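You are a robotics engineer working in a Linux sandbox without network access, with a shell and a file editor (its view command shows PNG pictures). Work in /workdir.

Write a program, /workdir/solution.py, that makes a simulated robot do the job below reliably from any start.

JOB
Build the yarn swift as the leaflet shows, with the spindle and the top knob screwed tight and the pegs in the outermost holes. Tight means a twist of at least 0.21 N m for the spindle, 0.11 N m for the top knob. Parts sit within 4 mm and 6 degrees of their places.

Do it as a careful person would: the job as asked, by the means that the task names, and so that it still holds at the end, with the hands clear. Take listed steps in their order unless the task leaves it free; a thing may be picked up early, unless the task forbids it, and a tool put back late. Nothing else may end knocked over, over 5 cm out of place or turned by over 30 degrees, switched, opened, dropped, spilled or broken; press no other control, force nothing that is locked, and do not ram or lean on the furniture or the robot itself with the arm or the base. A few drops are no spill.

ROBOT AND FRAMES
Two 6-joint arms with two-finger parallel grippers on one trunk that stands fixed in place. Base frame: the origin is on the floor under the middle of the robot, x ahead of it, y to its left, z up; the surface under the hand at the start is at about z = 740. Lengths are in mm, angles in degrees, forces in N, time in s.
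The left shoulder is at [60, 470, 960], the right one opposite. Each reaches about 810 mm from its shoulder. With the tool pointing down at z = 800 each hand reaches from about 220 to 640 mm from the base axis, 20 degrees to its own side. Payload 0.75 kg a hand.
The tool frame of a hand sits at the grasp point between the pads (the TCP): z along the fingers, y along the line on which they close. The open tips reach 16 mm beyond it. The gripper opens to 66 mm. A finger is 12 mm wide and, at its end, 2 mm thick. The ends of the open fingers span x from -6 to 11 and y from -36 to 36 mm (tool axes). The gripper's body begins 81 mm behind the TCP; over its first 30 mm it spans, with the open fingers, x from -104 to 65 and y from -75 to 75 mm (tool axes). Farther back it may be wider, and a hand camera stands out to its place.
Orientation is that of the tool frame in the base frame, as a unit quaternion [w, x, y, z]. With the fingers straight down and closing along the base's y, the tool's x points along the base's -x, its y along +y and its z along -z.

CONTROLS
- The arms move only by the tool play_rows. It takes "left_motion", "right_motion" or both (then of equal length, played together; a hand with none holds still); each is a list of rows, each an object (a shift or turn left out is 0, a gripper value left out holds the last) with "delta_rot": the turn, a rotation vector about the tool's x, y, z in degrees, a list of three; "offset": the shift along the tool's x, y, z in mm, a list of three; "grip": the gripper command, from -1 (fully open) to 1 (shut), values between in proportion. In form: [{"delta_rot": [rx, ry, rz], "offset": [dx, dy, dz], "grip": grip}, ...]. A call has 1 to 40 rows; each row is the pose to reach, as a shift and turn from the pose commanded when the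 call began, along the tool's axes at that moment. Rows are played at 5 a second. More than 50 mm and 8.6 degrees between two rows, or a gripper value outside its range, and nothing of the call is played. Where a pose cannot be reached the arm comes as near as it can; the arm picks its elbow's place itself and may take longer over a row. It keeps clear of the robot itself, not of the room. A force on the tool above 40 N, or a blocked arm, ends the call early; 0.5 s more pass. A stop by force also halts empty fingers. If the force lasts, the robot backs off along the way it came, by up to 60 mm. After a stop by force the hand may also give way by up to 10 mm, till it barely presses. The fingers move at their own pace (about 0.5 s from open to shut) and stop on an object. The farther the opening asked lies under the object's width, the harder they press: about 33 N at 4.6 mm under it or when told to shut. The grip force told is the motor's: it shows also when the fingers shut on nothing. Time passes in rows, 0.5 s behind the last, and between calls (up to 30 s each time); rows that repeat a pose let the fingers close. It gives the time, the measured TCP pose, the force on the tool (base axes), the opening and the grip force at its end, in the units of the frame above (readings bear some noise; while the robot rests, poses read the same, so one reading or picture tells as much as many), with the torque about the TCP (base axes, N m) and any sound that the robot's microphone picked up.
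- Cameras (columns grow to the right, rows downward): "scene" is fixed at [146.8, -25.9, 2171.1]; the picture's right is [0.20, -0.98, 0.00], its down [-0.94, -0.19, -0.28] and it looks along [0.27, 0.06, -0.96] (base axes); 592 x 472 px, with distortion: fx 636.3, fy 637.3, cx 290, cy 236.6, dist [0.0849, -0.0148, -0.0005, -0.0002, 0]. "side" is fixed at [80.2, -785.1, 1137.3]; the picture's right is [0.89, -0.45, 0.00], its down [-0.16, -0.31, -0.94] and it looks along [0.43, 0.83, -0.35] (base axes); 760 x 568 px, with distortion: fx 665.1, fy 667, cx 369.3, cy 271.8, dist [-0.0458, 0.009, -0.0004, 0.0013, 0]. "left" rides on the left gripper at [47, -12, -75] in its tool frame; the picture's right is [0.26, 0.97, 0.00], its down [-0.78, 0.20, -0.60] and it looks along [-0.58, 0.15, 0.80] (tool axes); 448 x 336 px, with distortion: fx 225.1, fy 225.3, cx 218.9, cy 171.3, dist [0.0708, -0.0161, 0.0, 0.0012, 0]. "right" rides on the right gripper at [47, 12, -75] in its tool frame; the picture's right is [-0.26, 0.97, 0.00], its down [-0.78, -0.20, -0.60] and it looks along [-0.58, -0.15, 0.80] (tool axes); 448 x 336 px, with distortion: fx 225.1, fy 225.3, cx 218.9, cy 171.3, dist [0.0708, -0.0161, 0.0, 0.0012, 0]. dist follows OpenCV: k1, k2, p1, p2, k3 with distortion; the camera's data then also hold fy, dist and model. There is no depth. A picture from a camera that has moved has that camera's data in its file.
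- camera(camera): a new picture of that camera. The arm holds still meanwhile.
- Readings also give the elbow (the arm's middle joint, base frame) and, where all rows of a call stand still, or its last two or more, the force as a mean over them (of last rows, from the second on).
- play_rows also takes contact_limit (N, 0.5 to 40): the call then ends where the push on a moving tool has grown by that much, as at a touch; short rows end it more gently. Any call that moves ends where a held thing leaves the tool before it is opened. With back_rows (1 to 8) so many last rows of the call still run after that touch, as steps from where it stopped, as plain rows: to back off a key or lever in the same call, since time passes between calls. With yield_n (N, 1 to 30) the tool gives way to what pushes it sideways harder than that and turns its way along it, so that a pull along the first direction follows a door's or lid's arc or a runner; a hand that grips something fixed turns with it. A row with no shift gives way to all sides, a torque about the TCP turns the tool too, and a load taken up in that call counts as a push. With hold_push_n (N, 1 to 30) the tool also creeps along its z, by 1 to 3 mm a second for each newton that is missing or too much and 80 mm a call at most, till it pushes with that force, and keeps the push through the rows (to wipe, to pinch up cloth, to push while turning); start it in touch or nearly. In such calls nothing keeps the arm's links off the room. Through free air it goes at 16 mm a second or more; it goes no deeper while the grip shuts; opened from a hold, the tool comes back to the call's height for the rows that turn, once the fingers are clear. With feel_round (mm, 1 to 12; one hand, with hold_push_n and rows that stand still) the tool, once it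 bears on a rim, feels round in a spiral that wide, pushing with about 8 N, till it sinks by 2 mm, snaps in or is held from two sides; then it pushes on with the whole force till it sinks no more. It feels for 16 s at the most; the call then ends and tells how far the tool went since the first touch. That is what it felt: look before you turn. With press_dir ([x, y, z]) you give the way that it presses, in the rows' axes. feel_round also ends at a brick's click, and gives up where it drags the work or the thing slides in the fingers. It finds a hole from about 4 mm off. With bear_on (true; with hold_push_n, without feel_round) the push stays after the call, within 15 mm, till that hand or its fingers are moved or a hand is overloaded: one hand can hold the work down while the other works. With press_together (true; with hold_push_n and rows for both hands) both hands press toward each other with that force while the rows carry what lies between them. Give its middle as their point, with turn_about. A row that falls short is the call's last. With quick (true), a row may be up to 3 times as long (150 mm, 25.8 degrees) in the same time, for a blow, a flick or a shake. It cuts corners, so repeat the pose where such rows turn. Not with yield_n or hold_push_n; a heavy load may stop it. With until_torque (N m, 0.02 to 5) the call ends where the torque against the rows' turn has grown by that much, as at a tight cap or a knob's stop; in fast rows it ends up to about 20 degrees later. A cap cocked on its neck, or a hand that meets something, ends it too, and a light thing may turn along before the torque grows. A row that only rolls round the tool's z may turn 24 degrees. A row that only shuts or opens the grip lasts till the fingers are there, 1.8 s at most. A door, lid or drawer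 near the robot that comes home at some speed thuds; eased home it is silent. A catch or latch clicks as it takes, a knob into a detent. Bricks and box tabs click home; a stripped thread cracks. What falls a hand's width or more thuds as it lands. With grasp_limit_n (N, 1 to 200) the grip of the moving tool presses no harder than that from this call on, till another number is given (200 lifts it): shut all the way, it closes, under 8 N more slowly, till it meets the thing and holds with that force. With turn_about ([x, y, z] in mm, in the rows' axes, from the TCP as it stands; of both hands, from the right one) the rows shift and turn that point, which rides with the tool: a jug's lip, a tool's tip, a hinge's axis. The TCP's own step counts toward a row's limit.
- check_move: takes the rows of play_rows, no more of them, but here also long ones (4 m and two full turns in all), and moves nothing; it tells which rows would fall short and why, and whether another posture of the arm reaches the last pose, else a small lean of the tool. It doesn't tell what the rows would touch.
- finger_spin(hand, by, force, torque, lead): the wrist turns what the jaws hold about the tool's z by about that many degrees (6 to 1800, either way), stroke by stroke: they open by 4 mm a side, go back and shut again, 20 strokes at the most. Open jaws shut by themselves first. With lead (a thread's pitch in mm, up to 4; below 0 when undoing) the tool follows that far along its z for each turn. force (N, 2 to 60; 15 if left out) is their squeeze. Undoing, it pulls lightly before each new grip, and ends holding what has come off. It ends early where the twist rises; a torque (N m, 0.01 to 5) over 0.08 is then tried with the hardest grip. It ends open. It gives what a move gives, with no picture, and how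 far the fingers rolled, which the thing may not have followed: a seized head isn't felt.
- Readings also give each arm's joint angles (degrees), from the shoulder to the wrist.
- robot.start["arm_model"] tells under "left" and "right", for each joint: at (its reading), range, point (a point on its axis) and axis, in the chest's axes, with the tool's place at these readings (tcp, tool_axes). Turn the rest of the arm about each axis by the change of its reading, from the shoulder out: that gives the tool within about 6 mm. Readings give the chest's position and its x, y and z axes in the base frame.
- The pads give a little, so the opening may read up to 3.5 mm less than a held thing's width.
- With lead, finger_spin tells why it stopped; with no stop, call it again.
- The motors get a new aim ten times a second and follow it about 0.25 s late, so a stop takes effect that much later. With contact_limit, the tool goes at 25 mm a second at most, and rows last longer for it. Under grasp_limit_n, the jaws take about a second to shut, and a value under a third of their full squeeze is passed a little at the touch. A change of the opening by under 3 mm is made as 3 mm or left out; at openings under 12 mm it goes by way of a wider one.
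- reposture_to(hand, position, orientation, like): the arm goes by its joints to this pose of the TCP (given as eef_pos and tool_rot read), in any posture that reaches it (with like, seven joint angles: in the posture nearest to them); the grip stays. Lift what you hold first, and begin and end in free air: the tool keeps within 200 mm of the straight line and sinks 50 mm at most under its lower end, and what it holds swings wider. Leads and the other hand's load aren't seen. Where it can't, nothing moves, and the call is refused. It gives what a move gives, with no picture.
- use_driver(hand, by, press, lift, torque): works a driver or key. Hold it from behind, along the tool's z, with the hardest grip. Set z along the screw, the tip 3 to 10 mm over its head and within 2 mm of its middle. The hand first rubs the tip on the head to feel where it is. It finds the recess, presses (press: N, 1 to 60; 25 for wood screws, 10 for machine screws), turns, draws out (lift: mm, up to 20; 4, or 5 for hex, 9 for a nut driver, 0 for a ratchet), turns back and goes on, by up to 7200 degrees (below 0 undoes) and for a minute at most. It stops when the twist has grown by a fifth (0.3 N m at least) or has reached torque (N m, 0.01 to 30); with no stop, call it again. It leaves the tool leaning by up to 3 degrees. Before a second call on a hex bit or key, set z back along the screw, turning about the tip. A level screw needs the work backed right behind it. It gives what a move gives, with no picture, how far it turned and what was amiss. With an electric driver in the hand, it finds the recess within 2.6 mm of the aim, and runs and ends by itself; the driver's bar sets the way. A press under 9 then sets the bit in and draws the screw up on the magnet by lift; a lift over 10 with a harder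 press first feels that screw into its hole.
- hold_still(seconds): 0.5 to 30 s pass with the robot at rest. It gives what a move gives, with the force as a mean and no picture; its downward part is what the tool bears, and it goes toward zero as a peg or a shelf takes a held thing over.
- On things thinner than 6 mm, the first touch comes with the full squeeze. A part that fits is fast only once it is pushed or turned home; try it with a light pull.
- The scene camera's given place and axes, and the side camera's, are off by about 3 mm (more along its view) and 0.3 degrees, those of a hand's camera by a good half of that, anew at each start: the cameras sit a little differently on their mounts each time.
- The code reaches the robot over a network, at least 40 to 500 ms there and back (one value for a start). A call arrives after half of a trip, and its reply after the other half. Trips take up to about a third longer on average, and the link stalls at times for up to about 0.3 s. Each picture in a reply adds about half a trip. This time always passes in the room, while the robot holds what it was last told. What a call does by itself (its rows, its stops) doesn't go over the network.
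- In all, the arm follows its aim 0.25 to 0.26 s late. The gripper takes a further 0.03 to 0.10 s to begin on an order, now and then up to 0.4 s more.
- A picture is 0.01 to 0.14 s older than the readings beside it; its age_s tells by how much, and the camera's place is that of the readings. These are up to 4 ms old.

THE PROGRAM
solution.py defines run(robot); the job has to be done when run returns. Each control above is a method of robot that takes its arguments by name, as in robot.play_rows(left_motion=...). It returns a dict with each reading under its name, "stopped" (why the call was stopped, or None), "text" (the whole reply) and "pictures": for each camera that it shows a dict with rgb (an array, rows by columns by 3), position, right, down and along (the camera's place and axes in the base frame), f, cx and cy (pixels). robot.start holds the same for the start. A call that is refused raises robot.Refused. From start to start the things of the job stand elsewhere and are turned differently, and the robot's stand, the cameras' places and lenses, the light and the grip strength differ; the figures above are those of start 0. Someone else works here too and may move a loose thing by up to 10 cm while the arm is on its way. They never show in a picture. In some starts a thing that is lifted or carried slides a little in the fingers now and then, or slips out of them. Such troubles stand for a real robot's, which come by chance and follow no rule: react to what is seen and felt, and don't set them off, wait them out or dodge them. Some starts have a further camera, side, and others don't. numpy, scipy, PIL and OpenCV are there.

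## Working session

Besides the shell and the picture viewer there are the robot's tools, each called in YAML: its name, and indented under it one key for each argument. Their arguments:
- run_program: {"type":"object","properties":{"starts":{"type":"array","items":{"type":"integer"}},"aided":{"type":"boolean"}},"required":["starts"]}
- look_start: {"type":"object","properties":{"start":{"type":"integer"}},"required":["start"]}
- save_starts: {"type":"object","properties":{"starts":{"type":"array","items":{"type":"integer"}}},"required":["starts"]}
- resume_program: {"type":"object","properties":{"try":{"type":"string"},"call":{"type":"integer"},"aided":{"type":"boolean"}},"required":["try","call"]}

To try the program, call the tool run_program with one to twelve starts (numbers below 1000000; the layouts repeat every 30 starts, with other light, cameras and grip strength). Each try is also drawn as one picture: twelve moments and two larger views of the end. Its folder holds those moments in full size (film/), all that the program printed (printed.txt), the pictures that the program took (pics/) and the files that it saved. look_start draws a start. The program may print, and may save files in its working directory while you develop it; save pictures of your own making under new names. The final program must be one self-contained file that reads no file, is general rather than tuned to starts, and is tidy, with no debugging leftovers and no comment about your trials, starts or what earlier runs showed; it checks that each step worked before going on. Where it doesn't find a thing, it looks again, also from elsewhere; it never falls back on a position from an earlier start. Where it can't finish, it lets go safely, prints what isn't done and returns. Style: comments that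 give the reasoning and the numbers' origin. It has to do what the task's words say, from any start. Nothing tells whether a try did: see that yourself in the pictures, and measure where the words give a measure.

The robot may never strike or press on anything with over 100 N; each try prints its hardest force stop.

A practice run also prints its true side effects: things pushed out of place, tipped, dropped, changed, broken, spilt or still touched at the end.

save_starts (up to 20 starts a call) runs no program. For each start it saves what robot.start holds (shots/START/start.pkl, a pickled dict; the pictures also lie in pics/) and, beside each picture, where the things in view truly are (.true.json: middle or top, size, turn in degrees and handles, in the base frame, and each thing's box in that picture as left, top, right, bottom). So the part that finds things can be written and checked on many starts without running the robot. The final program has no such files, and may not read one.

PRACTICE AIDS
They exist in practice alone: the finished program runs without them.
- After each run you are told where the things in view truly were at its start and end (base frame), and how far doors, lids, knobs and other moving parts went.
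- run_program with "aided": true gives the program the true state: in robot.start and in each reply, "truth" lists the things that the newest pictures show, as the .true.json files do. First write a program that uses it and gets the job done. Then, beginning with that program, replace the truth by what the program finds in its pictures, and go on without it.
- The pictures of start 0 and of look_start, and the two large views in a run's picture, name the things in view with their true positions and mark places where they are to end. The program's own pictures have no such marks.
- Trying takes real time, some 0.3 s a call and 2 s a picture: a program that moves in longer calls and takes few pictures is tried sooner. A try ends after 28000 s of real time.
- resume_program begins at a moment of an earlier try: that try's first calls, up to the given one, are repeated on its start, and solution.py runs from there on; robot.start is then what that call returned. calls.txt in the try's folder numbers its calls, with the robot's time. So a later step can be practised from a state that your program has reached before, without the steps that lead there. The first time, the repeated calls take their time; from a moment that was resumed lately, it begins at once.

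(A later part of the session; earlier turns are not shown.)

View /workdir/runs/056_start314/film.png

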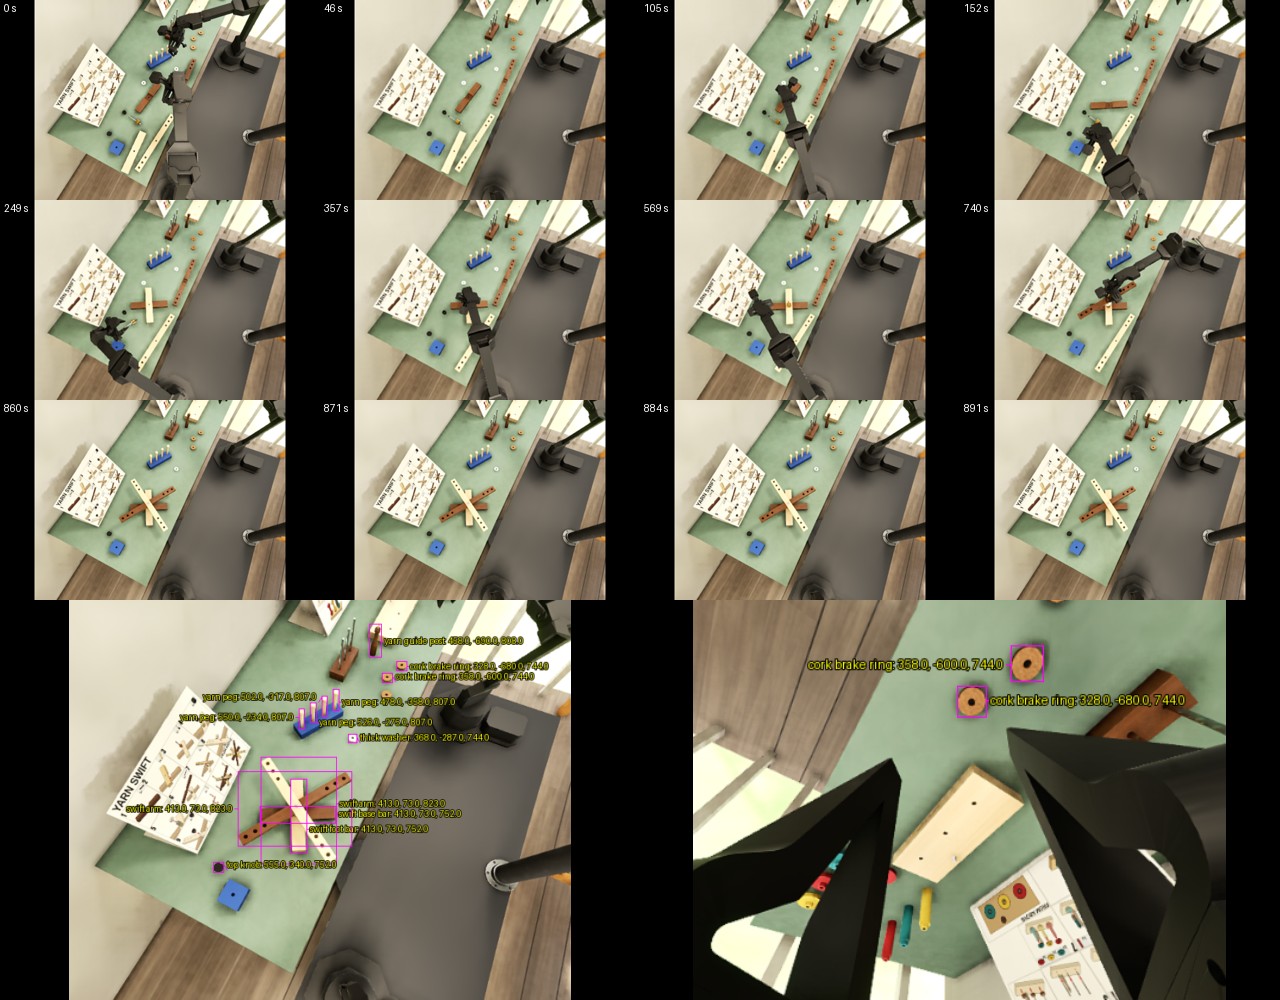

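View /workdir/runs/056_start317/film.png

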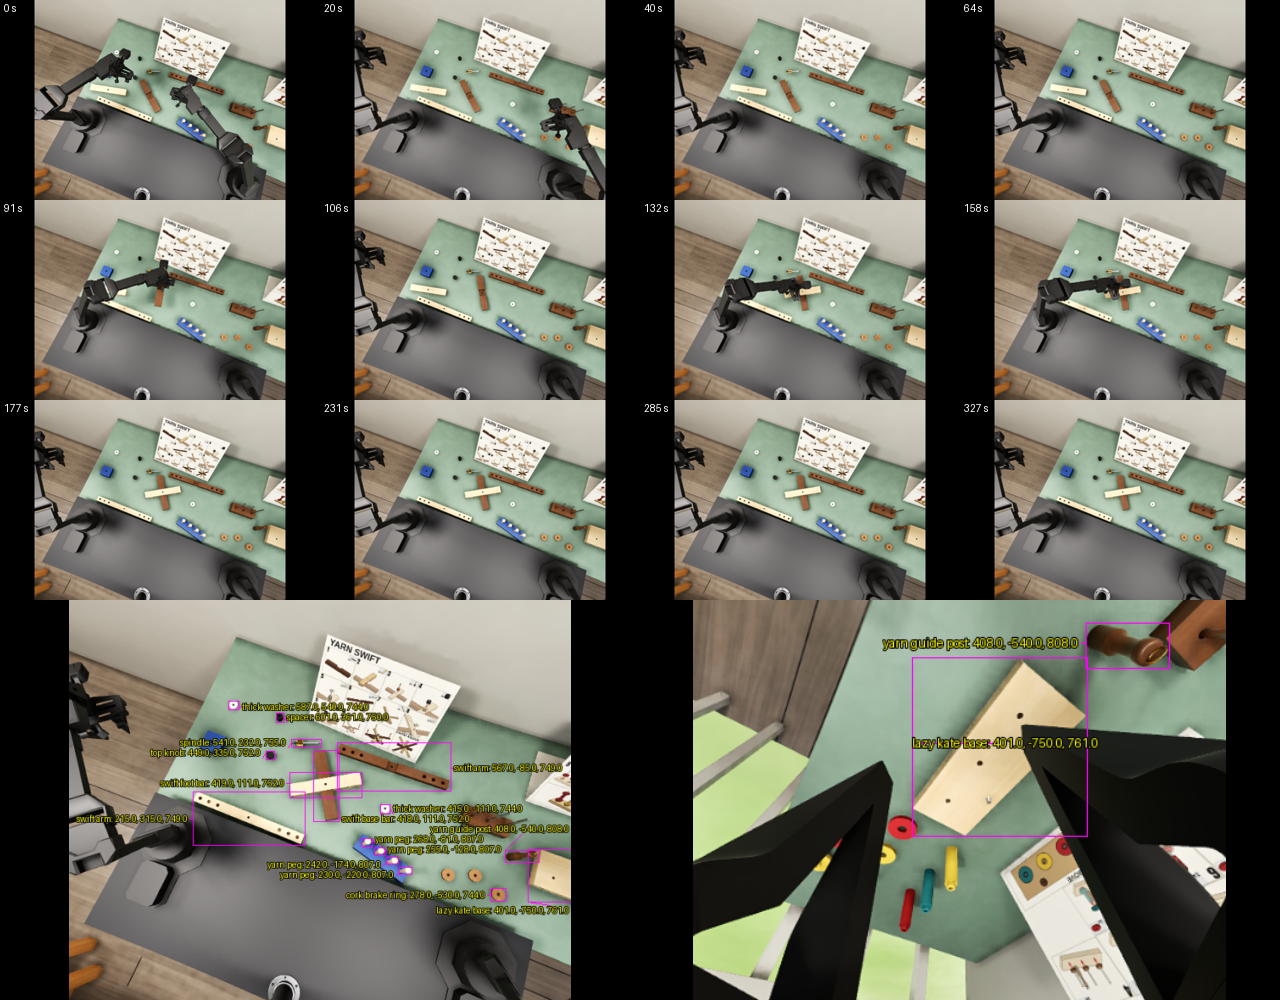

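View /workdir/runs/056_start319/film.png

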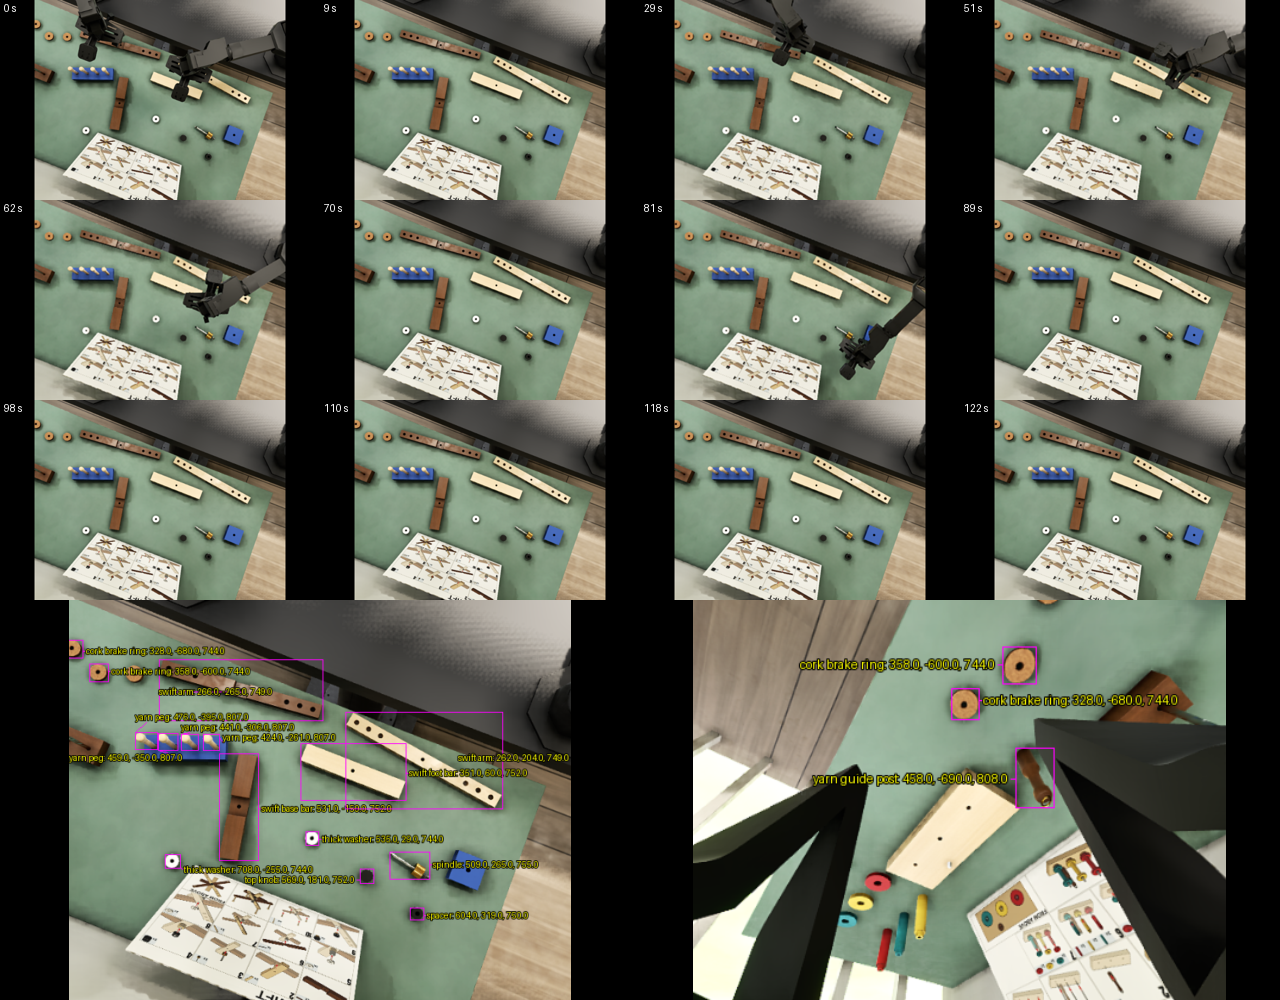

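View /workdir/runs/056_start323/film.png

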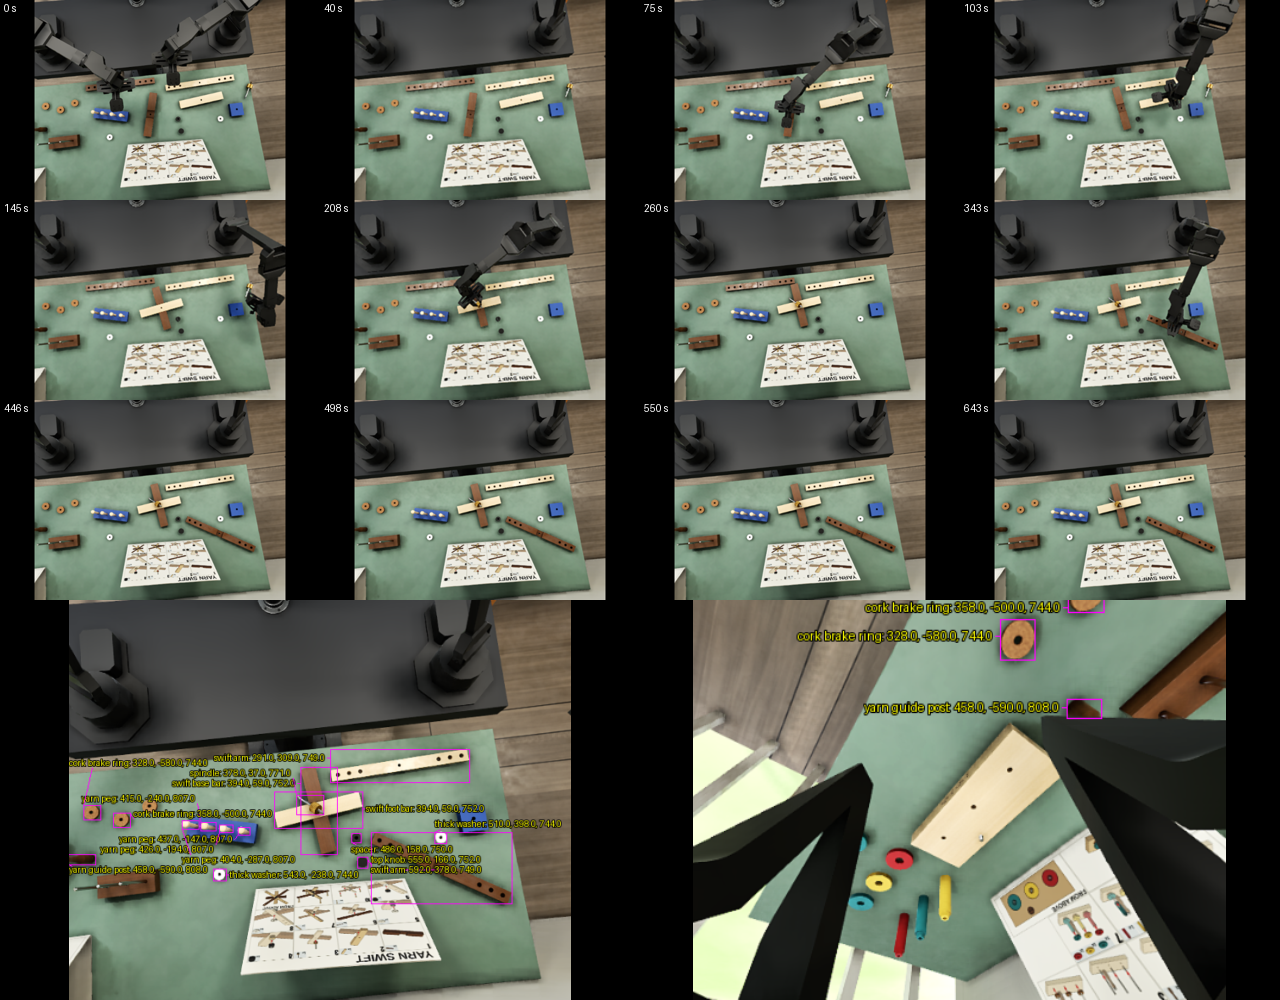

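```bash
cd /workdir; export OMP_NUM_THREADS=1 OPENBLAS_NUM_THREADS=1; cat dev_log.py; cat replay.py; cat build.py; python3 build.py dev_log.py
```

```text
import pickle as _pickle, os as _os, time as _time, traceback as _tb
np.set_printoptions(precision=2, suppress=True, linewidth=220)
_DEV = {"n": 0, "clock": 0, "dir": ".", "calls": 0}


def LOG(*a):
    with open(_DEV["dir"] + "/log.txt", "a") as f:
        print("[%d %.0f]" % (_DEV["calls"], _DEV["clock"]), *[round(x, 2) if isinstance(x, float) else x for x in a], file=f)


def SHOW(view, things, screens, scale=1.4):
    im = ((view.rgb[..., ::-1] / 255.) ** .75 * 255).astype(np.uint8)
    im = cv2.resize(im, None, fx=scale, fy=scale, interpolation=cv2.INTER_CUBIC)
    if things:
        o = Outline(view, things, screens)
        if len(o.owner):
            e, w = o.measure(view, 3)
            for p, r, w in zip(o.pixels, e, w):
                cv2.circle(im, tuple(np.round(((p + .5) * scale - .5) * 16).astype(int)), 12,
                           (0, 255, 0) if abs(r) < 1.3 and w > .3 else (0, 0, 255) if w > .3 else (255, 0, 255), -1, cv2.LINE_AA, 4)
    cv2.imwrite(_DEV["dir"] + "/fit%03d_%d.jpg" % (_DEV["calls"], _DEV["n"]), im)
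    _DEV["n"] += 1


class Recorder:
    def __init__(self, robot):
        self._r, self.start, self.Refused = robot, robot.start, robot.Refused
        self._f = open("calls.pkl", "wb")
        _pickle.dump(robot.start, self._f)

    def __getattr__(self, name):
        def f(**kw):
            r = getattr(self._r, name)(**kw)
            _DEV["calls"] += 1
            _DEV["n"] = 0
            _DEV["clock"] = r.get("clock", _DEV["clock"])
            _pickle.dump((name, kw, r), self._f)
            self._f.flush()
            if r.get("stopped"):
                LOG("STOPPED", name, r["stopped"])
            return r
        return f


def SAVE(c, name):
    r, c.robot = c.robot, None
    _pickle.dump(_flat(c), open(_DEV["dir"] + "/state_%s.pkl" % name, "wb"))
    c.robot = r
    LOG("SAVED", name, "after call", _DEV["calls"])


def _flat(c):
    import io

    class P(_pickle.Pickler):
        def persistent_id(self, o):
            if isinstance(o, type) and globals().get(o.__name__) is o:
                return o.__name__

        def reducer_override(self, o):
            if isinstance(o, Grip):
                return Grip, tuple(o)
            if not isinstance(o, type) and globals().get(type(o).__name__) is type(o) and type(o).__name__ != "Rotation":
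                return object.__new__, (type(o),), o.__dict__
            return NotImplemented
    f = io.BytesIO()
    P(f).dump((_DEV["calls"], c.__dict__))
    return f.getvalue()


def LOAD(robot, path, cls):
    import io

    class U(_pickle.Unpickler):
        def persistent_load(self, name):
            return globals()[name]
    c = object.__new__(cls)
    _DEV["calls"], d = U(io.BytesIO(_pickle.load(open(path, "rb")))).load()
    c.__dict__.update(d)
    c.robot = robot
    return c


_run = run


def run(robot):
    t = _time.process_time()
    try:
        _run(robot if type(robot).__name__ == "Replay" else Recorder(robot))
    except Exception:
        LOG(_tb.format_exc())
        print(_tb.format_exc()[-600:])
    LOG("cpu", _time.process_time() - t)
"""Offline: feed a run's recorded replies to the current lib. usage: replay.py rundir [statefile [first call of the record]]"""
import sys,pickle,os,shutil,lib,re
def records(d):
    f=open(d+'/calls.pkl','rb'); out=[]
    while True:
        try: out.append(pickle.load(f))
        except EOFError: return out
class Replay:
    Refused=RuntimeError
    def __init__(s,d):
        r=records(d); s.start,s.calls,s.i=r[0],r[1:],0
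        s.first=int(re.findall(r'^\[(\d+) ',open(d+'/log.txt').read(),re.M)[-1])-len(s.calls)
    def __getattr__(s,name):
        def f(**kw):
            if s.i>=len(s.calls): raise SystemExit('end of record')
            n,k,r=s.calls[s.i]; s.i+=1; lib._DEV['calls']+=1; lib._DEV['n']=0; lib._DEV['clock']=r.get('clock',lib._DEV['clock'])
            if n!=name or k.get('camera')!=kw.get('camera'): raise SystemExit('diverged at %d: %s vs %s'%(lib._DEV['calls'],n,name))
            return r
        return f
def fresh():
    shutil.rmtree('/workdir/off',ignore_errors=True); os.makedirs('/workdir/off'); lib._DEV['dir']='/workdir/off'
def load(d,state):
    """The job as it was saved, with a robot that replays from there."""
    R=Replay(d); job=lib.LOAD(R,d+'/'+state,lib.Job); R.i=lib._DEV['calls']-R.first
    return job
def step(job):
    for thing,screwing in job.to_do()[:1]:
        if screwing: job.screw(thing,*lib.THREADS[thing.kind])
        elif thing is job.base: job.lay_base()
        else: job.put_on(thing)
class Hit(BaseException): pass
def state_before(d,call):
    import glob
    c=[(int(f.rsplit('_',1)[1][:-4]),os.path.basename(f)) for f in glob.glob(d+'/state_*.pkl')]
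    return max(x for x in c if x[0]<call)[1]
def at(d,call):
    """Replay to the explain at a call; returns job, view, groups, guesses."""
    d='/workdir/runs/'+d; job=load(d,state_before(d,call)); old=lib.Table.explain
    def hook(self,view,groups,guesses=(),*a,**k):
        if lib._DEV['calls']==call: raise Hit(job,view,groups,guesses)
        return old(self,view,groups,guesses,*a,**k)
    lib.Table.explain=hook
    try:
        try: step(job)
        except lib.Trouble as t: job.recover()
        job.work()
    except Hit as h: return h.args
    finally: lib.Table.explain=old
def zoom(view,things,screens,px,half=30,scale=8):
    import numpy as np,cv2
    x0,y0=(np.round(px)-half).astype(int)
    im=((view.rgb[...,::-1]/255.)**.75*255).astype(np.uint8)
    im=cv2.warpAffine(im,np.array([[scale,0,-x0*scale],[0,scale,-y0*scale]],float),(2*half*scale,)*2,flags=cv2.INTER_CUBIC)
    o=lib.Outline(view,things,screens); e,w=o.measure(view,3)
    for p,n,r,w in zip(o.pixels,o.normals,e,w):
        q=(p-[x0,y0])*scale
        cv2.circle(im,tuple(np.round(q).astype(int)),2,(0,255,0) if w>.3 else (255,0,255),-1)
        if w>.3: cv2.line(im,tuple(np.round(q).astype(int)),tuple(np.round(q+n*r*scale).astype(int)),(0,0,255),1)
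    return im
def snap(f):
    """A snapshot of snap.py under the current lib: job, view, groups, guesses, args, kwargs."""
    import numpy as np
    job=lib.LOAD(None,f,lib.Job); s=job.snap; v=s['view']
    v.colour=v.rgb.astype(np.float32); v.grey,v.likely=v.colour.mean(2),lib.classify(v.rgb)
    for t in job.things: t.solids=lib.SHAPES[t.kind]; t.__dict__.setdefault('touched',False); t.__dict__.setdefault('missed_at',[])
    for a in job.arms:
        for k,t in a.__dict__.get("fingers",{}).items(): t.solids=lib.FINGERS[k]
    return job,v,s['groups'],s['guesses'],s['a'],s['k']
if __name__=='__main__':
    fresh()
    if len(sys.argv)>2:
        job=load(sys.argv[1],sys.argv[2])
        try: step(job)
        except lib.Trouble as t: lib.LOG('TROUBLE',t); job.recover()
        job.work()
    else: lib.run(Replay(sys.argv[1]))
import glob,sys
def text(dev=()):
    return ''.join(open(f).read() for f in sorted(glob.glob('/workdir/src/[a-z]_*.py'))).rstrip()+'\n'+''.join('\n\n'+open('/workdir/'+d).read() for d in dev)
if __name__=='__main__':
    open('/workdir/solution.py','w').write(text(sys.argv[1:])); open('/workdir/lib.py','w').write(text(sys.argv[1:]))
```

```bash
cd /workdir; cat src/g_grips.py
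```

```text
# ---------------------------------------------------------------- choosing grips

# Where each kind is gripped, the best way first: the point (x, z) on which the pads centre, the width there
# and the height of the underside there. Held off its middle, a bar pivots in the jaws under a push of 5 N;
# but the foot bar has to be, or the fingers would meet the base bar before the notches do.
BITES = {"base bar": [(0, 7, 44, 0), (-38, 13, 44, 0)], "foot bar": [(-38, 13, 44, 0), (-48, 13, 44, 0)],
         "dark arm": [(0, 5.5, 34, 0), (-30, 10, 34, 0), (-42, 10, 34, 0)],
         "light arm": [(0, 14, 34, 8.5), (-33, 10, 34, 0), (-43, 10, 34, 0)],
         "spindle": [(0, 30, 29.5, 0), (0, 56, 7.7, 0)], "spacer": [(0, 11, 26, 0)], "washer": [(0, 4.5, 32, 0)],
         "knob": [(0, 18, 29.5, 0)], "peg": [(0, 109, 19, 0), (0, 60, 12, 0)]}
PAD_X, TIP_Z, TIP_HALF = 3.3, 16.0, 5.0        # the pad's middle line, the tip and half its width, tool axes
LEANS = (0, 12, -12, 24, -24, 34, -34, 45, -45, 52, -52)
MOST_LEAN = 57
GAZE = np.array([-0.59, 0, 0.8])       # the way that a hand camera looks, tool axes
BITE = np.array([PAD_X, 0, 8])         # about where a held part pivots
ROLL = 16                              # with more, the upper finger would miss a bar's edge
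RELAY = 2.5                            # what a change of grip on the table costs; a 40 degree lean costs 1
FLOOR_CELL = 5.0

# The tool's pose in the part's frame, the part's width, the opening on the way in, and the grip's own cost.
# A rough grip serves only from one place on the table to another.
Grip = collections.namedtuple("Grip", "tool width opening cost rough")


def backed(T, distance):
    return T @ pose([0, 0, -distance])


def lean(T):
    return 180 - tilt(T)


@functools.lru_cache(None)
def grips(kind):
    """The grips on a part. A round part may stand or lie, so it has them at every pitch.

    Far out or beside the robot's deck the jaws can't close level: a bar then has grips that are rolled
    about its length, and a lying round part shallow ones, with which the lower tip clears the table.
    """
    height = max(solid.corners[:, 2].max() for solid in SHAPES[kind])
    radius = np.inf if kind in BARS else max(solid.corners[:, 0].max() for solid in SHAPES[kind])
    pitches = LEANS if kind in BARS else sorted({wrap(a + turn) for a in LEANS for turn in (0, 90, 180, 270)})
    pitches = [*pitches, 19] if kind == "peg" else pitches
    part, result = Bodies([(solid, STILL) for solid in SHAPES[kind]]), []
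    for (x, z, width, under), pitch in itertools.product(BITES[kind], pitches):
        sin, cos = abs(math.sin(math.radians(pitch))), abs(math.cos(math.radians(pitch)))
        by_shank = kind == "peg" and width < 19
        if by_shank and sin < 0.9:             # that is only for a lying peg whose head is hard to get at
            continue
        # The tips pass the bite by up to 9 mm, but stay 2 mm off any face that the part may rest on.
        faces = [(z - under if abs(pitch) < 90 else height - z, cos, sin), (radius, sin, cos)]
        depth = min([9] + [(far - 2 - TIP_HALF * across) / along for far, along, across in faces if along > 0.5])
        # At these pitches the hand camera does not show a held peg's tip.
        blind = kind == "peg" and (pitch > 19 or -36 < pitch < -15)
        ways = [(0, depth, 13, blind + 0.8 * ((x, z) != BITES[kind][0][:2]))]
        if x and abs(pitch) < 40:
            drop = (width / 2 + 7) * math.sin(math.radians(ROLL)) - 1
            ways += [(roll, min(depth, (z - 2 - TIP_HALF * sin) / cos) - drop / cos, 10, 1.2) for roll in (ROLL, -ROLL)]
        elif kind in ("spindle", "peg") and sin > 0.7:
            ways += [(0, 3, 10, blind + 0.8)]
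        # On the thin washer, a leaning tip's lowest corner has to come up to the washer's middle.
        ahead = TIP_HALF * math.sin(math.radians(pitch)) * (kind == "washer")
        for roll, depth, spare, cost in ways:
            # The knob is turned as it is held, so it goes on the wrist's axis rather than the pad's middle.
            T = (pose([x + ahead, 0, z], rot([roll, 0, 0])) @ tool_pose([0, 0, 0], 0, pitch)
                 @ pose([0 if kind == "knob" and pitch == 0 else -PAD_X, 0, depth - TIP_Z]))
            hand = [(s, T @ pose([0, side * width / 2, 0])) for side in FINGERS for s in FINGERS[side]]
            if (depth + abs(ahead) > -0.5 and Bodies([(solid, T) for solid in HAND_BODY]).gap(part, 5) >= 5
                    and (width > 10 or Bodies(hand).gap(Bodies([(SHAPES[kind][1], STILL)]), 2) >= 2)):
                rough = bool(roll or by_shank or (x and kind in ("dark arm", "light arm")))
                result.append(Grip(T, width, width + spare, cost, rough))
    return result + (web_grips(SHAPES[kind][2]) if kind in BARS else [])


def web_grips(web):
    """The grips on a bar that lies on its side: 14 mm deep, on the web that its notch leaves."""
    (_, _, low), (_, side, high) = web.corners.min(0), web.corners.max(0)
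    bite = pose([0, side - 7, (low + high) / 2], rot([-90, 0, 0]))
    thick = high - low
    return [Grip(bite @ tool_pose([0, 0, 0], yaw, pitch) @ pose([-PAD_X, 0, 7 - TIP_Z]), thick, thick + 16, 0, True)
            for yaw in (0, 180) for pitch in LEANS[:5]]


def alike(thing, at):
    """Poses in which a part looks as it does at `at`; in the first two, the jaws of its grips close level."""
    if thing.kind in BARS:
        turns = (0, 180)
    elif abs(at[2, 2]) > 0.7:
        turns = sorted(range(0, 360, 15), key=lambda turn: turn % 180)
    else:
        turns = [heading(at[2]) + roll + half for roll in (0, 12, -12, 24, -24, 36, -36) for half in (0, 180)]
    return [at @ spin(turn) for turn in turns]


def matched(thing, at, model):
    """The pose, of those in which a part looks as it does at `at`, that is turned most like `model`."""
    M = at[:3, :3].T @ model[:3, :3]
    turn = heading([M[0, 0] + M[1, 1], M[1, 0] - M[0, 1]])
    return at @ spin(180 * round(turn / 180) if thing.kind in BARS else turn)


class Stance:
    """A part at one pose, and what it costs each hand to hold it there in each grip.

    The hand has to be able to `rise` from it; a `fine` stance, on the swift, asks for a better grip.
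    """

    def __init__(self, cell, thing, at, rise=40, fine=False, most_lean=MOST_LEAN, besides=()):
        self.cell, self.thing, self.at, self.rise = cell, thing, at, rise
        self.copies, self.rated = alike(thing, at), {}
        self.care, self.back = (3, 45) if fine else (1, 60)
        self.obstacles = Bodies(cell.standing([thing]) + list(besides))
        # The least lean gives a lower bound of the cost, which spares most of the work.
        tools = {i: min((T @ grip.tool for T in self.copies[:2]), key=lean) for i, grip in enumerate(grips(thing.kind))
                 if not (fine and grip.rough)}
        self.bounds = {(arm, i): self.slant(T) + grips(thing.kind)[i].cost / 2
                       for i, T in tools.items() for arm in cell.arms if lean(T) < most_lean}

    def slant(self, T):
        """The cost of a tool's lean; it is more where the hand camera then looks flat along the table."""
        gaze = math.degrees(math.acos(-T[2, :3] @ GAZE))
        return self.care * ((lean(T) / 40) ** 2 + (max(0, gaze - 62) / 25) ** 2)

    def grip(self, key):
        return grips(self.thing.kind)[key[1]]

    def hold(self, key):
        """The cost of a hand and grip (infinite if it won't do), and the part's pose as it is then turned."""
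        if key not in self.rated:
            arm, grip = key[0], self.grip(key)
            solved = [(arm.solve(T @ grip.tool), T) for T in self.copies if lean(T @ grip.tool) < MOST_LEAN]
            solved = [((abs(q[3]) + abs(q[5])) / 400 + self.slant(T @ grip.tool) + grip.cost / 2, T)
                      for q, T in solved if q is not None]
            best = (np.inf, None)
            for cost, T in sorted(solved, key=first):
                if cost < best[0]:
                    best = min(best, (cost + self.strain(arm, T @ grip.tool, grip.opening), T), key=first)
            # What has gone wrong once is less readily tried the same way again.
            self.rated[key] = (best[0] + 0.2 * self.cell.tried[self.thing, arm, id(grip)], best[1])
        return self.rated[key]

    def strain(self, arm, T, opening):
        """More near the joints' limits and near other things, at T and on the ways in and out."""
        aims = T, raised(T, self.rise), backed(T, self.back)
        joints = [arm.solve(aim) for aim in aims]
        if any(q is None for q in joints):
            return np.inf
        joints = joints - arm.state[:6]
        spare, room = np.minimum(joints - JOINT_LOW, JOINT_HIGH - joints).min(), 12
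        if spare < -0.8 or Bodies(arm.hand_items(T, opening)).low[:, 2].min() < TABLE_Z + 0.5:
            return np.inf
        if spare < 10 and any(arm.reach(aim, -2) is None for aim in aims):      # here the arm's small errors count
            return np.inf
        for q, aim in zip(joints, aims):
            room = self.cell.room(arm, q, opening, [], self.obstacles, room, False, aim)
            if room < 1:
                return np.inf
        # A nearly stretched arm follows small moves badly.
        stretch = self.care * max(0, 1 - (joints[0, 2] - JOINT_LOW[2]) / 30) ** 2
        return stretch + 1.5 * max(0, 1 - spare / 15) ** 2 + 3 * (spare < 0) + 2 * (1 - room / 12) ** 2

    def link(self, other, limit=np.inf):
        """The cheapest hand and grip that take the part from here to another stance: its cost and key."""
        best = (limit, None)
        for bound, key in sorted(((b + other.bounds[k], k) for k, b in self.bounds.items() if k in other.bounds), key=first):
            if bound < best[0] and self.hold(key)[0] + other.bounds[key] < best[0]:
                best = min(best, (self.hold(key)[0] + other.hold(key)[0], key), key=first)
        return best if best[1] else (np.inf, None)

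    def ease(self):
        """The cost of the best hold here."""
        return self.link(self)[0] / 2

    def effort(self, other, limit=np.inf):
        """The cost of getting the part to another stance, directly or by setting it down once on the way."""
        direct = self.link(other, limit)[0]
        # A peg would have to be laid down, and could roll away.
        if min(direct, limit) < RELAY or (self.thing.kind == "peg" and self.thing.parent):
            return direct
        return min(direct, RELAY + self.ease() + other.ease())


class Floor:
    """A map of the table that tells how far each place is from the nearest of some solids or from its edge."""

    def __init__(self, table, items, edge=0):
        self.low = table.low - 300
        free = np.zeros(np.int32((table.high + 300 - self.low) / FLOOR_CELL), np.uint8)
        (x0, y0), (x1, y1) = (self.cells(corner) for corner in (table.low - edge, table.high + edge))
        free[x0:x1, y0:y1] = 1
        for solid, T in items:
            cv2.fillConvexPoly(free, cv2.convexHull(self.cells(apply(T, solid.corners))[:, ::-1].copy()), 0)
        self.distance = cv2.distanceTransform(free, cv2.DIST_L2, 5) * FLOOR_CELL

    def cells(self, points):
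        return np.round((points[..., :2] - self.low) / FLOOR_CELL).astype(np.int32)

    def room(self, places, outline):
        """For each place, the least distance of an outline's points when it is moved there."""
        i, j = np.moveaxis(self.cells(places[:, None, :2] + outline[:, :2]), -1, 0)
        return self.distance[i.clip(0, self.distance.shape[0] - 1), j.clip(0, self.distance.shape[1] - 1)].min(1)


def footprint(items):
    """Points 12 mm apart round the shadow of some solids."""
    hull = cv2.convexHull(np.vstack([apply(T, s.corners)[:, :2] for s, T in items]).astype(np.float32))[:, 0]
    sides = zip(hull, np.roll(hull, 1, 0))
    return np.vstack([np.linspace(a, b, int(norm(b - a) / 12) + 1, endpoint=False) for a, b in sides])
```

```bash
cd /workdir; cat src/h_hands.py
```

```text
# ---------------------------------------------------------------- taking up and setting down

# By how many degrees a part may pivot in the jaws from one picture to the next, where that is less than
# for a bar: a small one has no lever, and a peg hangs from its head.
PIVOT = {"washer": 0, "spacer": 0, "knob": 0, "peg": 0.5}


class Hands(Table):
    """Taking parts up and setting them down."""
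    reserved = []                          # the floor that the swift needs

    def spots(self, thing, near, besides):
        """Free resting poses for a part, the roomiest of those near a place first, and no two much alike."""
        floor = Floor(self, self.standing([thing]) + self.reserved + list(besides))
        places = np.array([(x, y, TABLE_Z) for x in np.arange(self.low[0], self.high[0], 15)
                           for y in np.arange(self.low[1], self.high[1], 15)])
        rest, period = ATTITUDES[thing.kind][0]
        yaws = np.arange(0, period, 15 if thing.kind in BARS else 30)
        room = np.array([floor.room(places, footprint(thing.items(spin(yaw) @ rest))) for yaw in yaws])
        cost = (1 - np.minimum(room, 45) / 45) ** 2 + np.linalg.norm((places - near)[:, :2], axis=1) / 400
        cost[room < 15] = np.inf
        while cost.min() < np.inf:
            k, i = np.unravel_index(cost.argmin(), cost.shape)
            yield cost[k, i], pose(places[i]) @ spin(yaws[k]) @ rest
            cost[k, np.linalg.norm(places - places[i], axis=1) < 50] = np.inf

    def relay(self, start, goal, limit=np.inf, besides=(), enough=0):
        """The best stance on the table, or a good `enough` one, by way of which a part gets to its goal under `limit`."""
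        best, near = (limit, None), (start.at[:3, 3] + goal.at[:3, 3]) / 2
        for n, (cost, at) in enumerate(self.spots(start.thing, near, besides)):
            if cost >= best[0] or (best[1] and best[0] < enough) or n > (60 if best[1] or limit < np.inf else 400):
                break
            stance = Stance(self, start.thing, at, besides=besides)
            cost += goal.link(stance, best[0] - cost)[0]
            if cost < best[0]:
                best = min(best, (cost + start.link(stance, best[0] - cost)[0], stance), key=first)
        return best[1]

    def sight(self, arm, thing, least=0.4):
        """Measure a resting part from where the hand is; at `least` that share of its outline has to show."""
        guesses = []
        if thing.parent:
            thing.root.doubt([2, 2, 0, 0, 0, 1])
            if thing.kind == "peg":
                guesses = self.leanings(thing)
                for way in np.eye(6)[3:5] if thing.touched else ():
                    thing.loosen(2 * way, apply(thing.state, UP * 11))
        else:
            thing.lay(thing.pose, 5)
            # From far, a peg's ends look alike, and of the spindle little shows but its grip. A bar on its side
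            # fits well whichever way its notch faces, so both ways are always tried.
            turns = {"peg": [180], "spindle": [180, *range(12, 360, 12)]}.get(thing.kind, [180] * on_side(thing))
            middle = apply(thing.pose, [0, 0, 29.6]) if thing.kind == "spindle" else thing.centre
            guesses = [{thing: nudge(thing.pose, np.r_[0, 0, 0, UP * turn], middle)} for turn in turns]
        view, before = self.view(arm.side), thing.centre
        if self.explain(view, [[thing]], guesses, 16, np.inf if on_side(thing) else 0.75) >= least:
            LOG("sight", thing.kind, thing.centre - before)
            return
        if thing.parent is self.part["peg block"] and thing.parent.support < 0.5:
            self.lose(thing.parent)
        elif not thing.seated:
            self.lose(thing)
            if self.find_near(view, thing, 25):        # it may have rolled or toppled
                return
            thing.missed_at.append(before)
        raise Trouble("the %s is not as it was" % thing.kind)

    def tell_apart(self):
        """From far the spacer and the knob are both black discs: see which of them fits one in a close picture."""
        spacer, knob = self.part["spacer"], self.part["knob"]
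        stance = min((Stance(self, thing, thing.pose) for thing in (spacer, knob)), key=Stance.ease)
        key = stance.link(stance)[1]
        if not key:
            raise Trouble("no hand reaches the spacer or the knob")
        self.park(self.other(key[0]))
        self.travel(key[0], backed(stance.hold(key)[1] @ stance.grip(key).tool, 50), FULL_OPENING)
        view, saved = self.view(key[0].side), self.belief.save()
        far = (knob if stance.thing is spacer else spacer).pose
        # The spacer's smooth rim and its bore are the stricter test: on the knob, under half of them fit.
        for here, there in ((spacer, knob), (knob, spacer)):
            here.lay(stance.at, 5)
            there.lay(far, 5)
            if self.explain(view, [[here]], search=16) > 0.62:
                return
            self.belief.restore(saved)
        self.tried[stance.thing, key[0], id(stance.grip(key))] += 3
        raise Trouble("the spacer and the knob are not told apart")

    def set_jaws(self, arm, opening):
        self.expect_free(self.call("play_rows", **{arm.side + "_motion": [{"grip": grip_for(opening)}]}))

    def between_jaws(self, arm):
        """Whether the opening fits the grip: the pads give by up to 3.5 mm, and a bar held aslant is wider."""
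        return -4.5 < arm.opening - arm.grip.width < (7 if arm.grip.rough else 2)

    def shut_on(self, arm, thing, grip):
        arm.grip = grip
        self.set_jaws(arm, 0)
        LOG("shut", thing.kind, arm.opening, grip.width)
        if not self.between_jaws(arm):
            raise Trouble("the %s is not between the jaws" % thing.kind)

    def clasp(self, arm, thing, grip):
        """Shut the jaws on a part, which centres it and, unless it jams aslant, squares it with the pads."""
        self.shut_on(arm, thing, grip)
        held = inverse(arm.pose) @ thing.pose
        if not grip.rough or arm.opening < grip.width + 1:
            across = (held[:3, 1 + on_side(thing)] if thing.kind in BARS
                      else unit(np.cross(held[:3, 2], np.cross([0, 1, 0], held[:3, 2]))))
            held = nudge(held, np.r_[0, 0, 0, np.degrees(np.cross(across, [0, np.sign(across[1]), 0]))], BITE)
            held[1, 3] = inverse(grip.tool)[1, 3] * on_side(thing)
        arm.origin = thing.parent, thing.state
        arm.tool.attach(arm, arm.pose, np.zeros(6))
        thing.attach(arm.tool, arm.pose @ held, np.array([0.5, 0.5, 0.5, 1, 0.5, 1]) * (1 + 3 * grip.rough))
        arm.held, thing.seated = thing, False
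        arm.lag_cov[1:3, 0, 0] += 0.3 ** 2
        # One picture tells no depth; but while the part still rests, its height is known and the rest follows.
        _, along, pivot = self.slips(arm)
        thing.loosen(1.5 * along, BITE)
        thing.loosen(pivot * min(1, PIVOT.get(thing.kind, 1)), BITE)
        self.explain(self.view(arm.side), [[thing]])
        LOG("clasp", apply(thing.state, thing.mid) - apply(held, thing.mid), rotvec(thing.state[:3, :3] @ held[:3, :3].T))

    def slips(self, arm):
        """The motions that the pads leave a held part, in the tool's axes: down, across that, and pivoting."""
        x, _, z = unit(-arm.pose[2, :3] * [1, 0, 1])
        return np.array([[x, 0, z, 0, 0, 0], [z, 0, -x, 0, 0, 0], [0, 0, 0, 0, 1, 0]])

    def check_load(self, arm, *groups, guesses=(), search=0):
        """Measure the held part and what it is to meet. Its weight may slide it down and pivot a long one."""
        thing = arm.held
        if not self.between_jaws(arm):
            raise Trouble("the %s has left the jaws" % thing.kind)
        down, along, pivot = self.slips(arm)
        thing.doubt([0.2] * 6)
        thing.loosen(2 * down, BITE)
        thing.loosen(pivot * PIVOT.get(thing.kind, 1.5), BITE)
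        # Seen nearly end on, a peg looks much the same however it is pivoted, and a guess would win by chance.
        end_on = thing.kind == "peg" and abs(thing.state[:3, 2] @ GAZE) > 0.92
        slides = [5 * down, 10 * down, -5 * down] + [angle * pivot for angle in (7, -7, 14, -14, 22, -22) if not end_on]
        slides += [mm * along for mm in (5, -5, 10, -10)]
        slides = [{thing: nudge(thing.state, slide, BITE)} for slide in slides]
        before = thing.state  # DEV
        if not self.explain(self.view(arm.side), [*groups, [thing]], [*guesses, *slides], search):
            raise Trouble("the %s or its place is not seen as expected" % thing.kind)
        LOG("in hand", apply(thing.state, thing.mid) - apply(before, thing.mid), rotvec(thing.state[:3, :3] @ before[:3, :3].T))

    def as_planned(self, thing, planned):
        """A part's pose as it is now known, turned like the one that a move was planned for."""
        at = matched(thing, thing.pose, planned)
        if apart(at, planned)[0] > 25 or apart(at, planned)[1] > 15:
            raise Trouble("the %s lies otherwise than was planned for" % thing.kind)
        return at

    def reach_for(self, arm, thing, turned, grip):
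        """Bring the open jaws round a part, looking twice on the way in."""
        def aim():
            return self.as_planned(thing, turned) @ grip.tool

        self.tried[thing, arm, id(grip)] += not thing.seated
        self.park(self.other(arm))
        self.travel(arm, backed(aim(), 60), grip.opening)
        self.sight(arm, thing, 0.6)            # what was mistaken from far may still fit by half
        self.glide(arm, backed(aim(), 25))
        self.sight(arm, thing)
        thing.touched = True
        self.glide(arm, aim(), 8, 1.0)

    def work_free(self, arm):
        """A bar that has swung in the jaws may have an end under the deck's edge: shift it till its way up is clear."""
        obstacles = Bodies(self.standing())

        def room(shift):
            q = arm.reach(pose(shift) @ arm.pose)
            way_up = [] if q is None else [arm.lifted(q, arm.place[2] + rise) for rise in (0, 25, 50, 75)]
            return min((self.room(arm, q, arm.opening, arm.load(), obstacles, 15, False) for q in way_up), default=-np.inf)

        now = room(np.zeros(3))
        if arm.held.kind in BARS and not arm.origin[0] and now < 1:
            steps = [bearing(angle) * mm + UP * 5 for mm in (12, 25, 40) for angle in range(0, 360, 45)]
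            then, step = max(((room(step), step) for step in steps if room(step / 2) > now), key=first, default=(now, None))
            LOG("work free", now, then, step)
            if then > now + 3:
                self.glide(arm, pose(step) @ arm.pose, 6, free=False)

    def pick(self, stance, key):
        arm, thing, turned = key[0], stance.thing, stance.hold(key)[1]
        self.reach_for(arm, thing, turned, stance.grip(key))
        thing.state = thing.state @ inverse(thing.pose) @ self.as_planned(thing, turned)
        self.clasp(arm, thing, stance.grip(key))
        self.work_free(arm)
        self.glide(arm, raised(arm.pose, stance.rise), 10)
        self.check_load(arm)
        self.work_free(arm)

    def carry(self, arm, T, height):
        """The tool's pose that has the held part `height` above T."""
        return raised(T, height) @ inverse(arm.held.state)

    def miss(self, arm, T):
        return (arm.pose @ arm.held.state)[:3, 3] - T[:3, 3]

    def release(self, arm, parent, T, sigma):
        thing = arm.held
        self.set_jaws(arm, arm.opening + 9)
        arm.held = None
        thing.attach(parent, T, sigma)
        self.withdraw(arm, backed(arm.pose, 45))

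    def landing(self, arm, goal):
        """The tool's pose that has the held part at rest on the table.

        If the part has pivoted too far for the arm to make up for, the table is left to pivot it back.
        """
        tools = [between(self.carry(arm, goal, 0), goal @ arm.grip.tool, share) for share in (0, 0.5, 1)]
        return next((T for T in tools if all(arm.reach(raised(T, z), -2) is not None for z in (-3, 40))), tools[0])

    def set_down(self, arm, goal, look=True, falls_to=None):
        thing = arm.held
        self.travel(arm, raised(self.landing(arm, goal), 40))
        if look:
            with contextlib.suppress(Trouble):     # seen or not, it is safest on the table
                self.check_load(arm)
        tool = self.landing(arm, goal)
        self.glide(arm, raised(tool, 6), 10, 1.5)
        self.glide(arm, raised(tool, -2.5), 3, free=False)
        LOG("down", self.miss(arm, goal))
        self.release(arm, None, goal if falls_to is None else falls_to, [2, 2, 0.05, 0.02, 0.02, 1.5])
        self.sight(arm, thing)

    def turned_to_suit(self, arm, at, held):
        """The like of `at` to which the hand most easily brings its part, if that lies in it at `held`; or None."""
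        stance = Stance(self, arm.held, at)
        tools = [(T @ inverse(held), T) for T in stance.copies]
        cost, T = min(((stance.slant(tool) + stance.strain(arm, tool, arm.opening + 9), T) for tool, T in tools), key=first)
        return T if cost < np.inf else None

    def put_back(self, arm):
        """Set the held part down on the table: where it came from or, if the hand no longer reaches there, elsewhere."""
        thing, (parent, state) = arm.held, arm.origin
        spots = [at for _, at in itertools.islice(self.spots(thing, arm.place, ()), 100)]
        on_end = [pose([*apply(at, thing.mid)[:2], TABLE_Z]) for at in spots if thing.kind == "peg"]
        # A part that has pivoted too far is set down as it was gripped: the table pivots it back.
        for held, at in itertools.product((thing.state, inverse(arm.grip.tool)), [state] * (not parent) + spots + on_end):
            goal = self.turned_to_suit(arm, at, held)
            if goal is not None:
                thing.state = held
                return self.set_down(arm, goal, False)
        raise Trouble("there is nowhere to put the %s down" % thing.kind)

    def leave(self, arm):
        """The last resort: lower the held part where it is, till the table or something else bears it, and let go."""
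        thing = arm.held
        drop = Bodies(thing.items(arm.pose @ inverse(arm.grip.tool))).low[:, 2].min() - TABLE_Z
        aims = (raised(arm.pose, -mm) for mm in np.arange(5, drop + 5, 5))
        path = list(itertools.takewhile(lambda q: q is not None, map(arm.reach, aims)))
        self.follow(arm, path or [arm.joints], free=False, contact_limit=15)
        self.lose(thing)
        self.release(arm, None, thing.pose, np.zeros(6))

    def resting_stance(self, thing):
        """A part where it is. One that is on the swift has to be lifted off the spindle."""
        on_swift = thing.parent and thing.root is self.base
        return Stance(self, thing, thing.pose, max(40, on_swift and TABLE_Z + ROD_TOP + 15 - thing.place[2] or 0))

    def shift(self, start, stance):
        key = start.link(stance)[1]
        LOG("shift", start.thing.kind, key[0].side, lean(start.hold(key)[1] @ start.grip(key).tool), start.grip(key)[1:], stance.at[:3, 3])
        self.pick(start, key)
        self.set_down(key[0], stance.hold(key)[1])

    def drag_plan(self, bar):
        """The best way to slide a bar sideways to where it can be gripped: the hand, its pose on the bar, the bar's end."""
        here, top, options = Stance(self, bar, bar.pose), bar.solids[2].corners[:, 2].max(), []
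        for distance in () if on_side(bar) else (20, -20, 30, -30, 45, -45):
            there = Stance(self, bar, bar.pose @ pose([0, distance, 0]))
            way = (between(bar.pose, there.at, share) for share in (0.5, 1, 1.1))
            room = min(Bodies(bar.items(T)).gap(here.obstacles, 20) for T in way)
            price = there.ease() + 1 - room / 20 if room > 5 else np.inf
            for arm, yaw, pitch in itertools.product(self.arms, (90, -90), LEANS[:5]) if price < np.inf else ():
                # The tips' lowest edge goes on the middle hole, whose rim it hooks.
                tool = tool_pose([0, 0, top], yaw, pitch) @ pose([-PAD_X - TIP_HALF * np.sign(pitch), 0, -TIP_Z])
                cost = sum(here.slant(T @ tool) + here.strain(arm, T @ tool, 0) for T in (bar.pose, there.at))
                options.append((price + cost, arm, tool, distance))
        cost, *plan = min(options, key=first, default=(np.inf,))
        return plan if cost < np.inf else None

    def free_bar(self, bar):
        """If the jaws can't straddle a bar, as along the deck's edge, draw it out with the shut fingertips on its top."""
        plan = bar.kind in BARS and not bar.parent and self.resting_stance(bar).ease() == np.inf and self.drag_plan(bar)
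        if plan:
            arm, tool, distance = plan
            LOG("drag", bar.kind, arm.side, lean(tool), distance)
            self.park(self.other(arm))
            self.set_jaws(arm, 0)
            planned = bar.pose
            self.travel(arm, raised(planned @ tool, 40))
            self.sight(arm, bar)
            at = self.as_planned(bar, planned)
            self.glide(arm, raised(at @ tool, 3), 10, 1.5)
            self.glide(arm, at @ tool, 2, free=False)
            self.press(arm, 7)
            start, end = arm.place, at @ pose([0, distance, 0]) @ tool
            self.expect_free(self.follow(arm, [arm.pressing(q, 7) for q in self.line(arm, end, 4)], free=False))
            LOG("dragged", arm.place - start)
            bar.lay(pose((arm.place - start) * [1, 1, 0]) @ bar.pose, 5)
            self.press(arm, 0)
            self.withdraw(arm, raised(arm.pose, 40))
            self.sight(arm, bar)

    def loose(self):
        return [t for t in self.known() if not t.parent and not t.seated and t.kind in BITES]

    @contextlib.contextmanager
    def without(self, things):
        """Plan as if some known things were gone."""
        for thing in things:
            thing.known = False
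        yield
        for thing in things:
            thing.known = True

    def make_room(self, thing, plan):
        """Move aside the first of one or two loose parts without which a plan for another works; false if none helps.

        The plan returns the solids whose place has to stay free, if it works.
        """
        others = sorted((t for t in self.loose() if t is not thing), key=lambda t: t.reach)
        for gone in itertools.chain(itertools.combinations(others, 1), itertools.combinations(others, 2)):
            with self.without(gone):
                needed = plan()
            starts = [self.resting_stance(other) for other in gone if needed]
            asides = [self.relay(start, start, besides=needed) for start in starts]
            if asides and all(asides):
                self.shift(starts[0], asides[0])
                return True
        return False

    def unblock(self, thing):
        """Where no hand can get at a loose part, move its neighbours away, and draw a bar out."""
        def elbow_room():
            if self.resting_stance(thing).ease() < np.inf or (thing.kind in BARS and self.drag_plan(thing)):
                return [item for way in range(0, 360, 45) for item in thing.items(pose(50 * bearing(way)) @ thing.pose)]

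        for _ in range(2):
            if thing.parent or elbow_room() or not self.make_room(thing, elbow_room):
                break
        self.free_bar(thing)

    def fetch(self, goal):
        """Get a part into a hand, in a grip that suits its goal; returns the arm and the goal as it is then turned."""
        def spot():
            stance = self.relay(self.resting_stance(thing), goal)
            return stance and thing.items(stance.at)

        thing = goal.thing
        for _ in range(6):
            start = self.resting_stance(thing)
            cost, key = start.link(goal)
            stance = self.relay(start, goal, cost - 1.5) if start.effort(goal) < cost else None
            LOG("fetch", thing.kind, cost, key and (key[0].side, lean(start.hold(key)[1] @ start.grip(key).tool), start.grip(key)[1:]))
            if stance:
                self.shift(start, stance)
            elif key:
                self.pick(start, key)
                return key[0], goal.hold(key)[1]
            elif not self.make_room(thing, spot):
                break
        raise Trouble("no hand can take the %s to its place" % thing.kind)

    def lay_flat(self, bar):
        """Lower a bar that has fallen on its side onto one edge, tipped by 40 degrees; from 29 on it falls flat."""
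        self.unblock(bar)
        start, half, best = self.resting_stance(bar), bar.solids[2].corners[:, 1].max(), (np.inf, None)
        for cost, flat in itertools.islice(self.spots(bar, bar.centre, ()), 100):
            cost += Stance(self, bar, flat).ease() if cost < best[0] else 0
            for side in (1, -1) if cost < best[0] else ():
                edge = np.array([0, side * half, 0])
                tipped = Stance(self, bar, flat @ nudge(STILL, np.r_[0, 0, 0, -50 * side, 0, 0], edge))
                price, key = start.link(tipped, best[0] - cost)
                best = min(best, (cost + price, key, tipped, flat), key=first)
        if not best[1]:
            raise Trouble("no hand can lay the %s flat" % bar.kind)
        _, key, tipped, flat = best
        LOG("lay flat", bar.kind, best[0], key[0].side, flat[:3, 3], heading(flat[:, 0]))
        self.pick(start, key)
        self.set_down(key[0], tipped.hold(key)[1], falls_to=flat)
        if on_side(bar):
            raise Trouble("the %s still lies on its side" % bar.kind)
```

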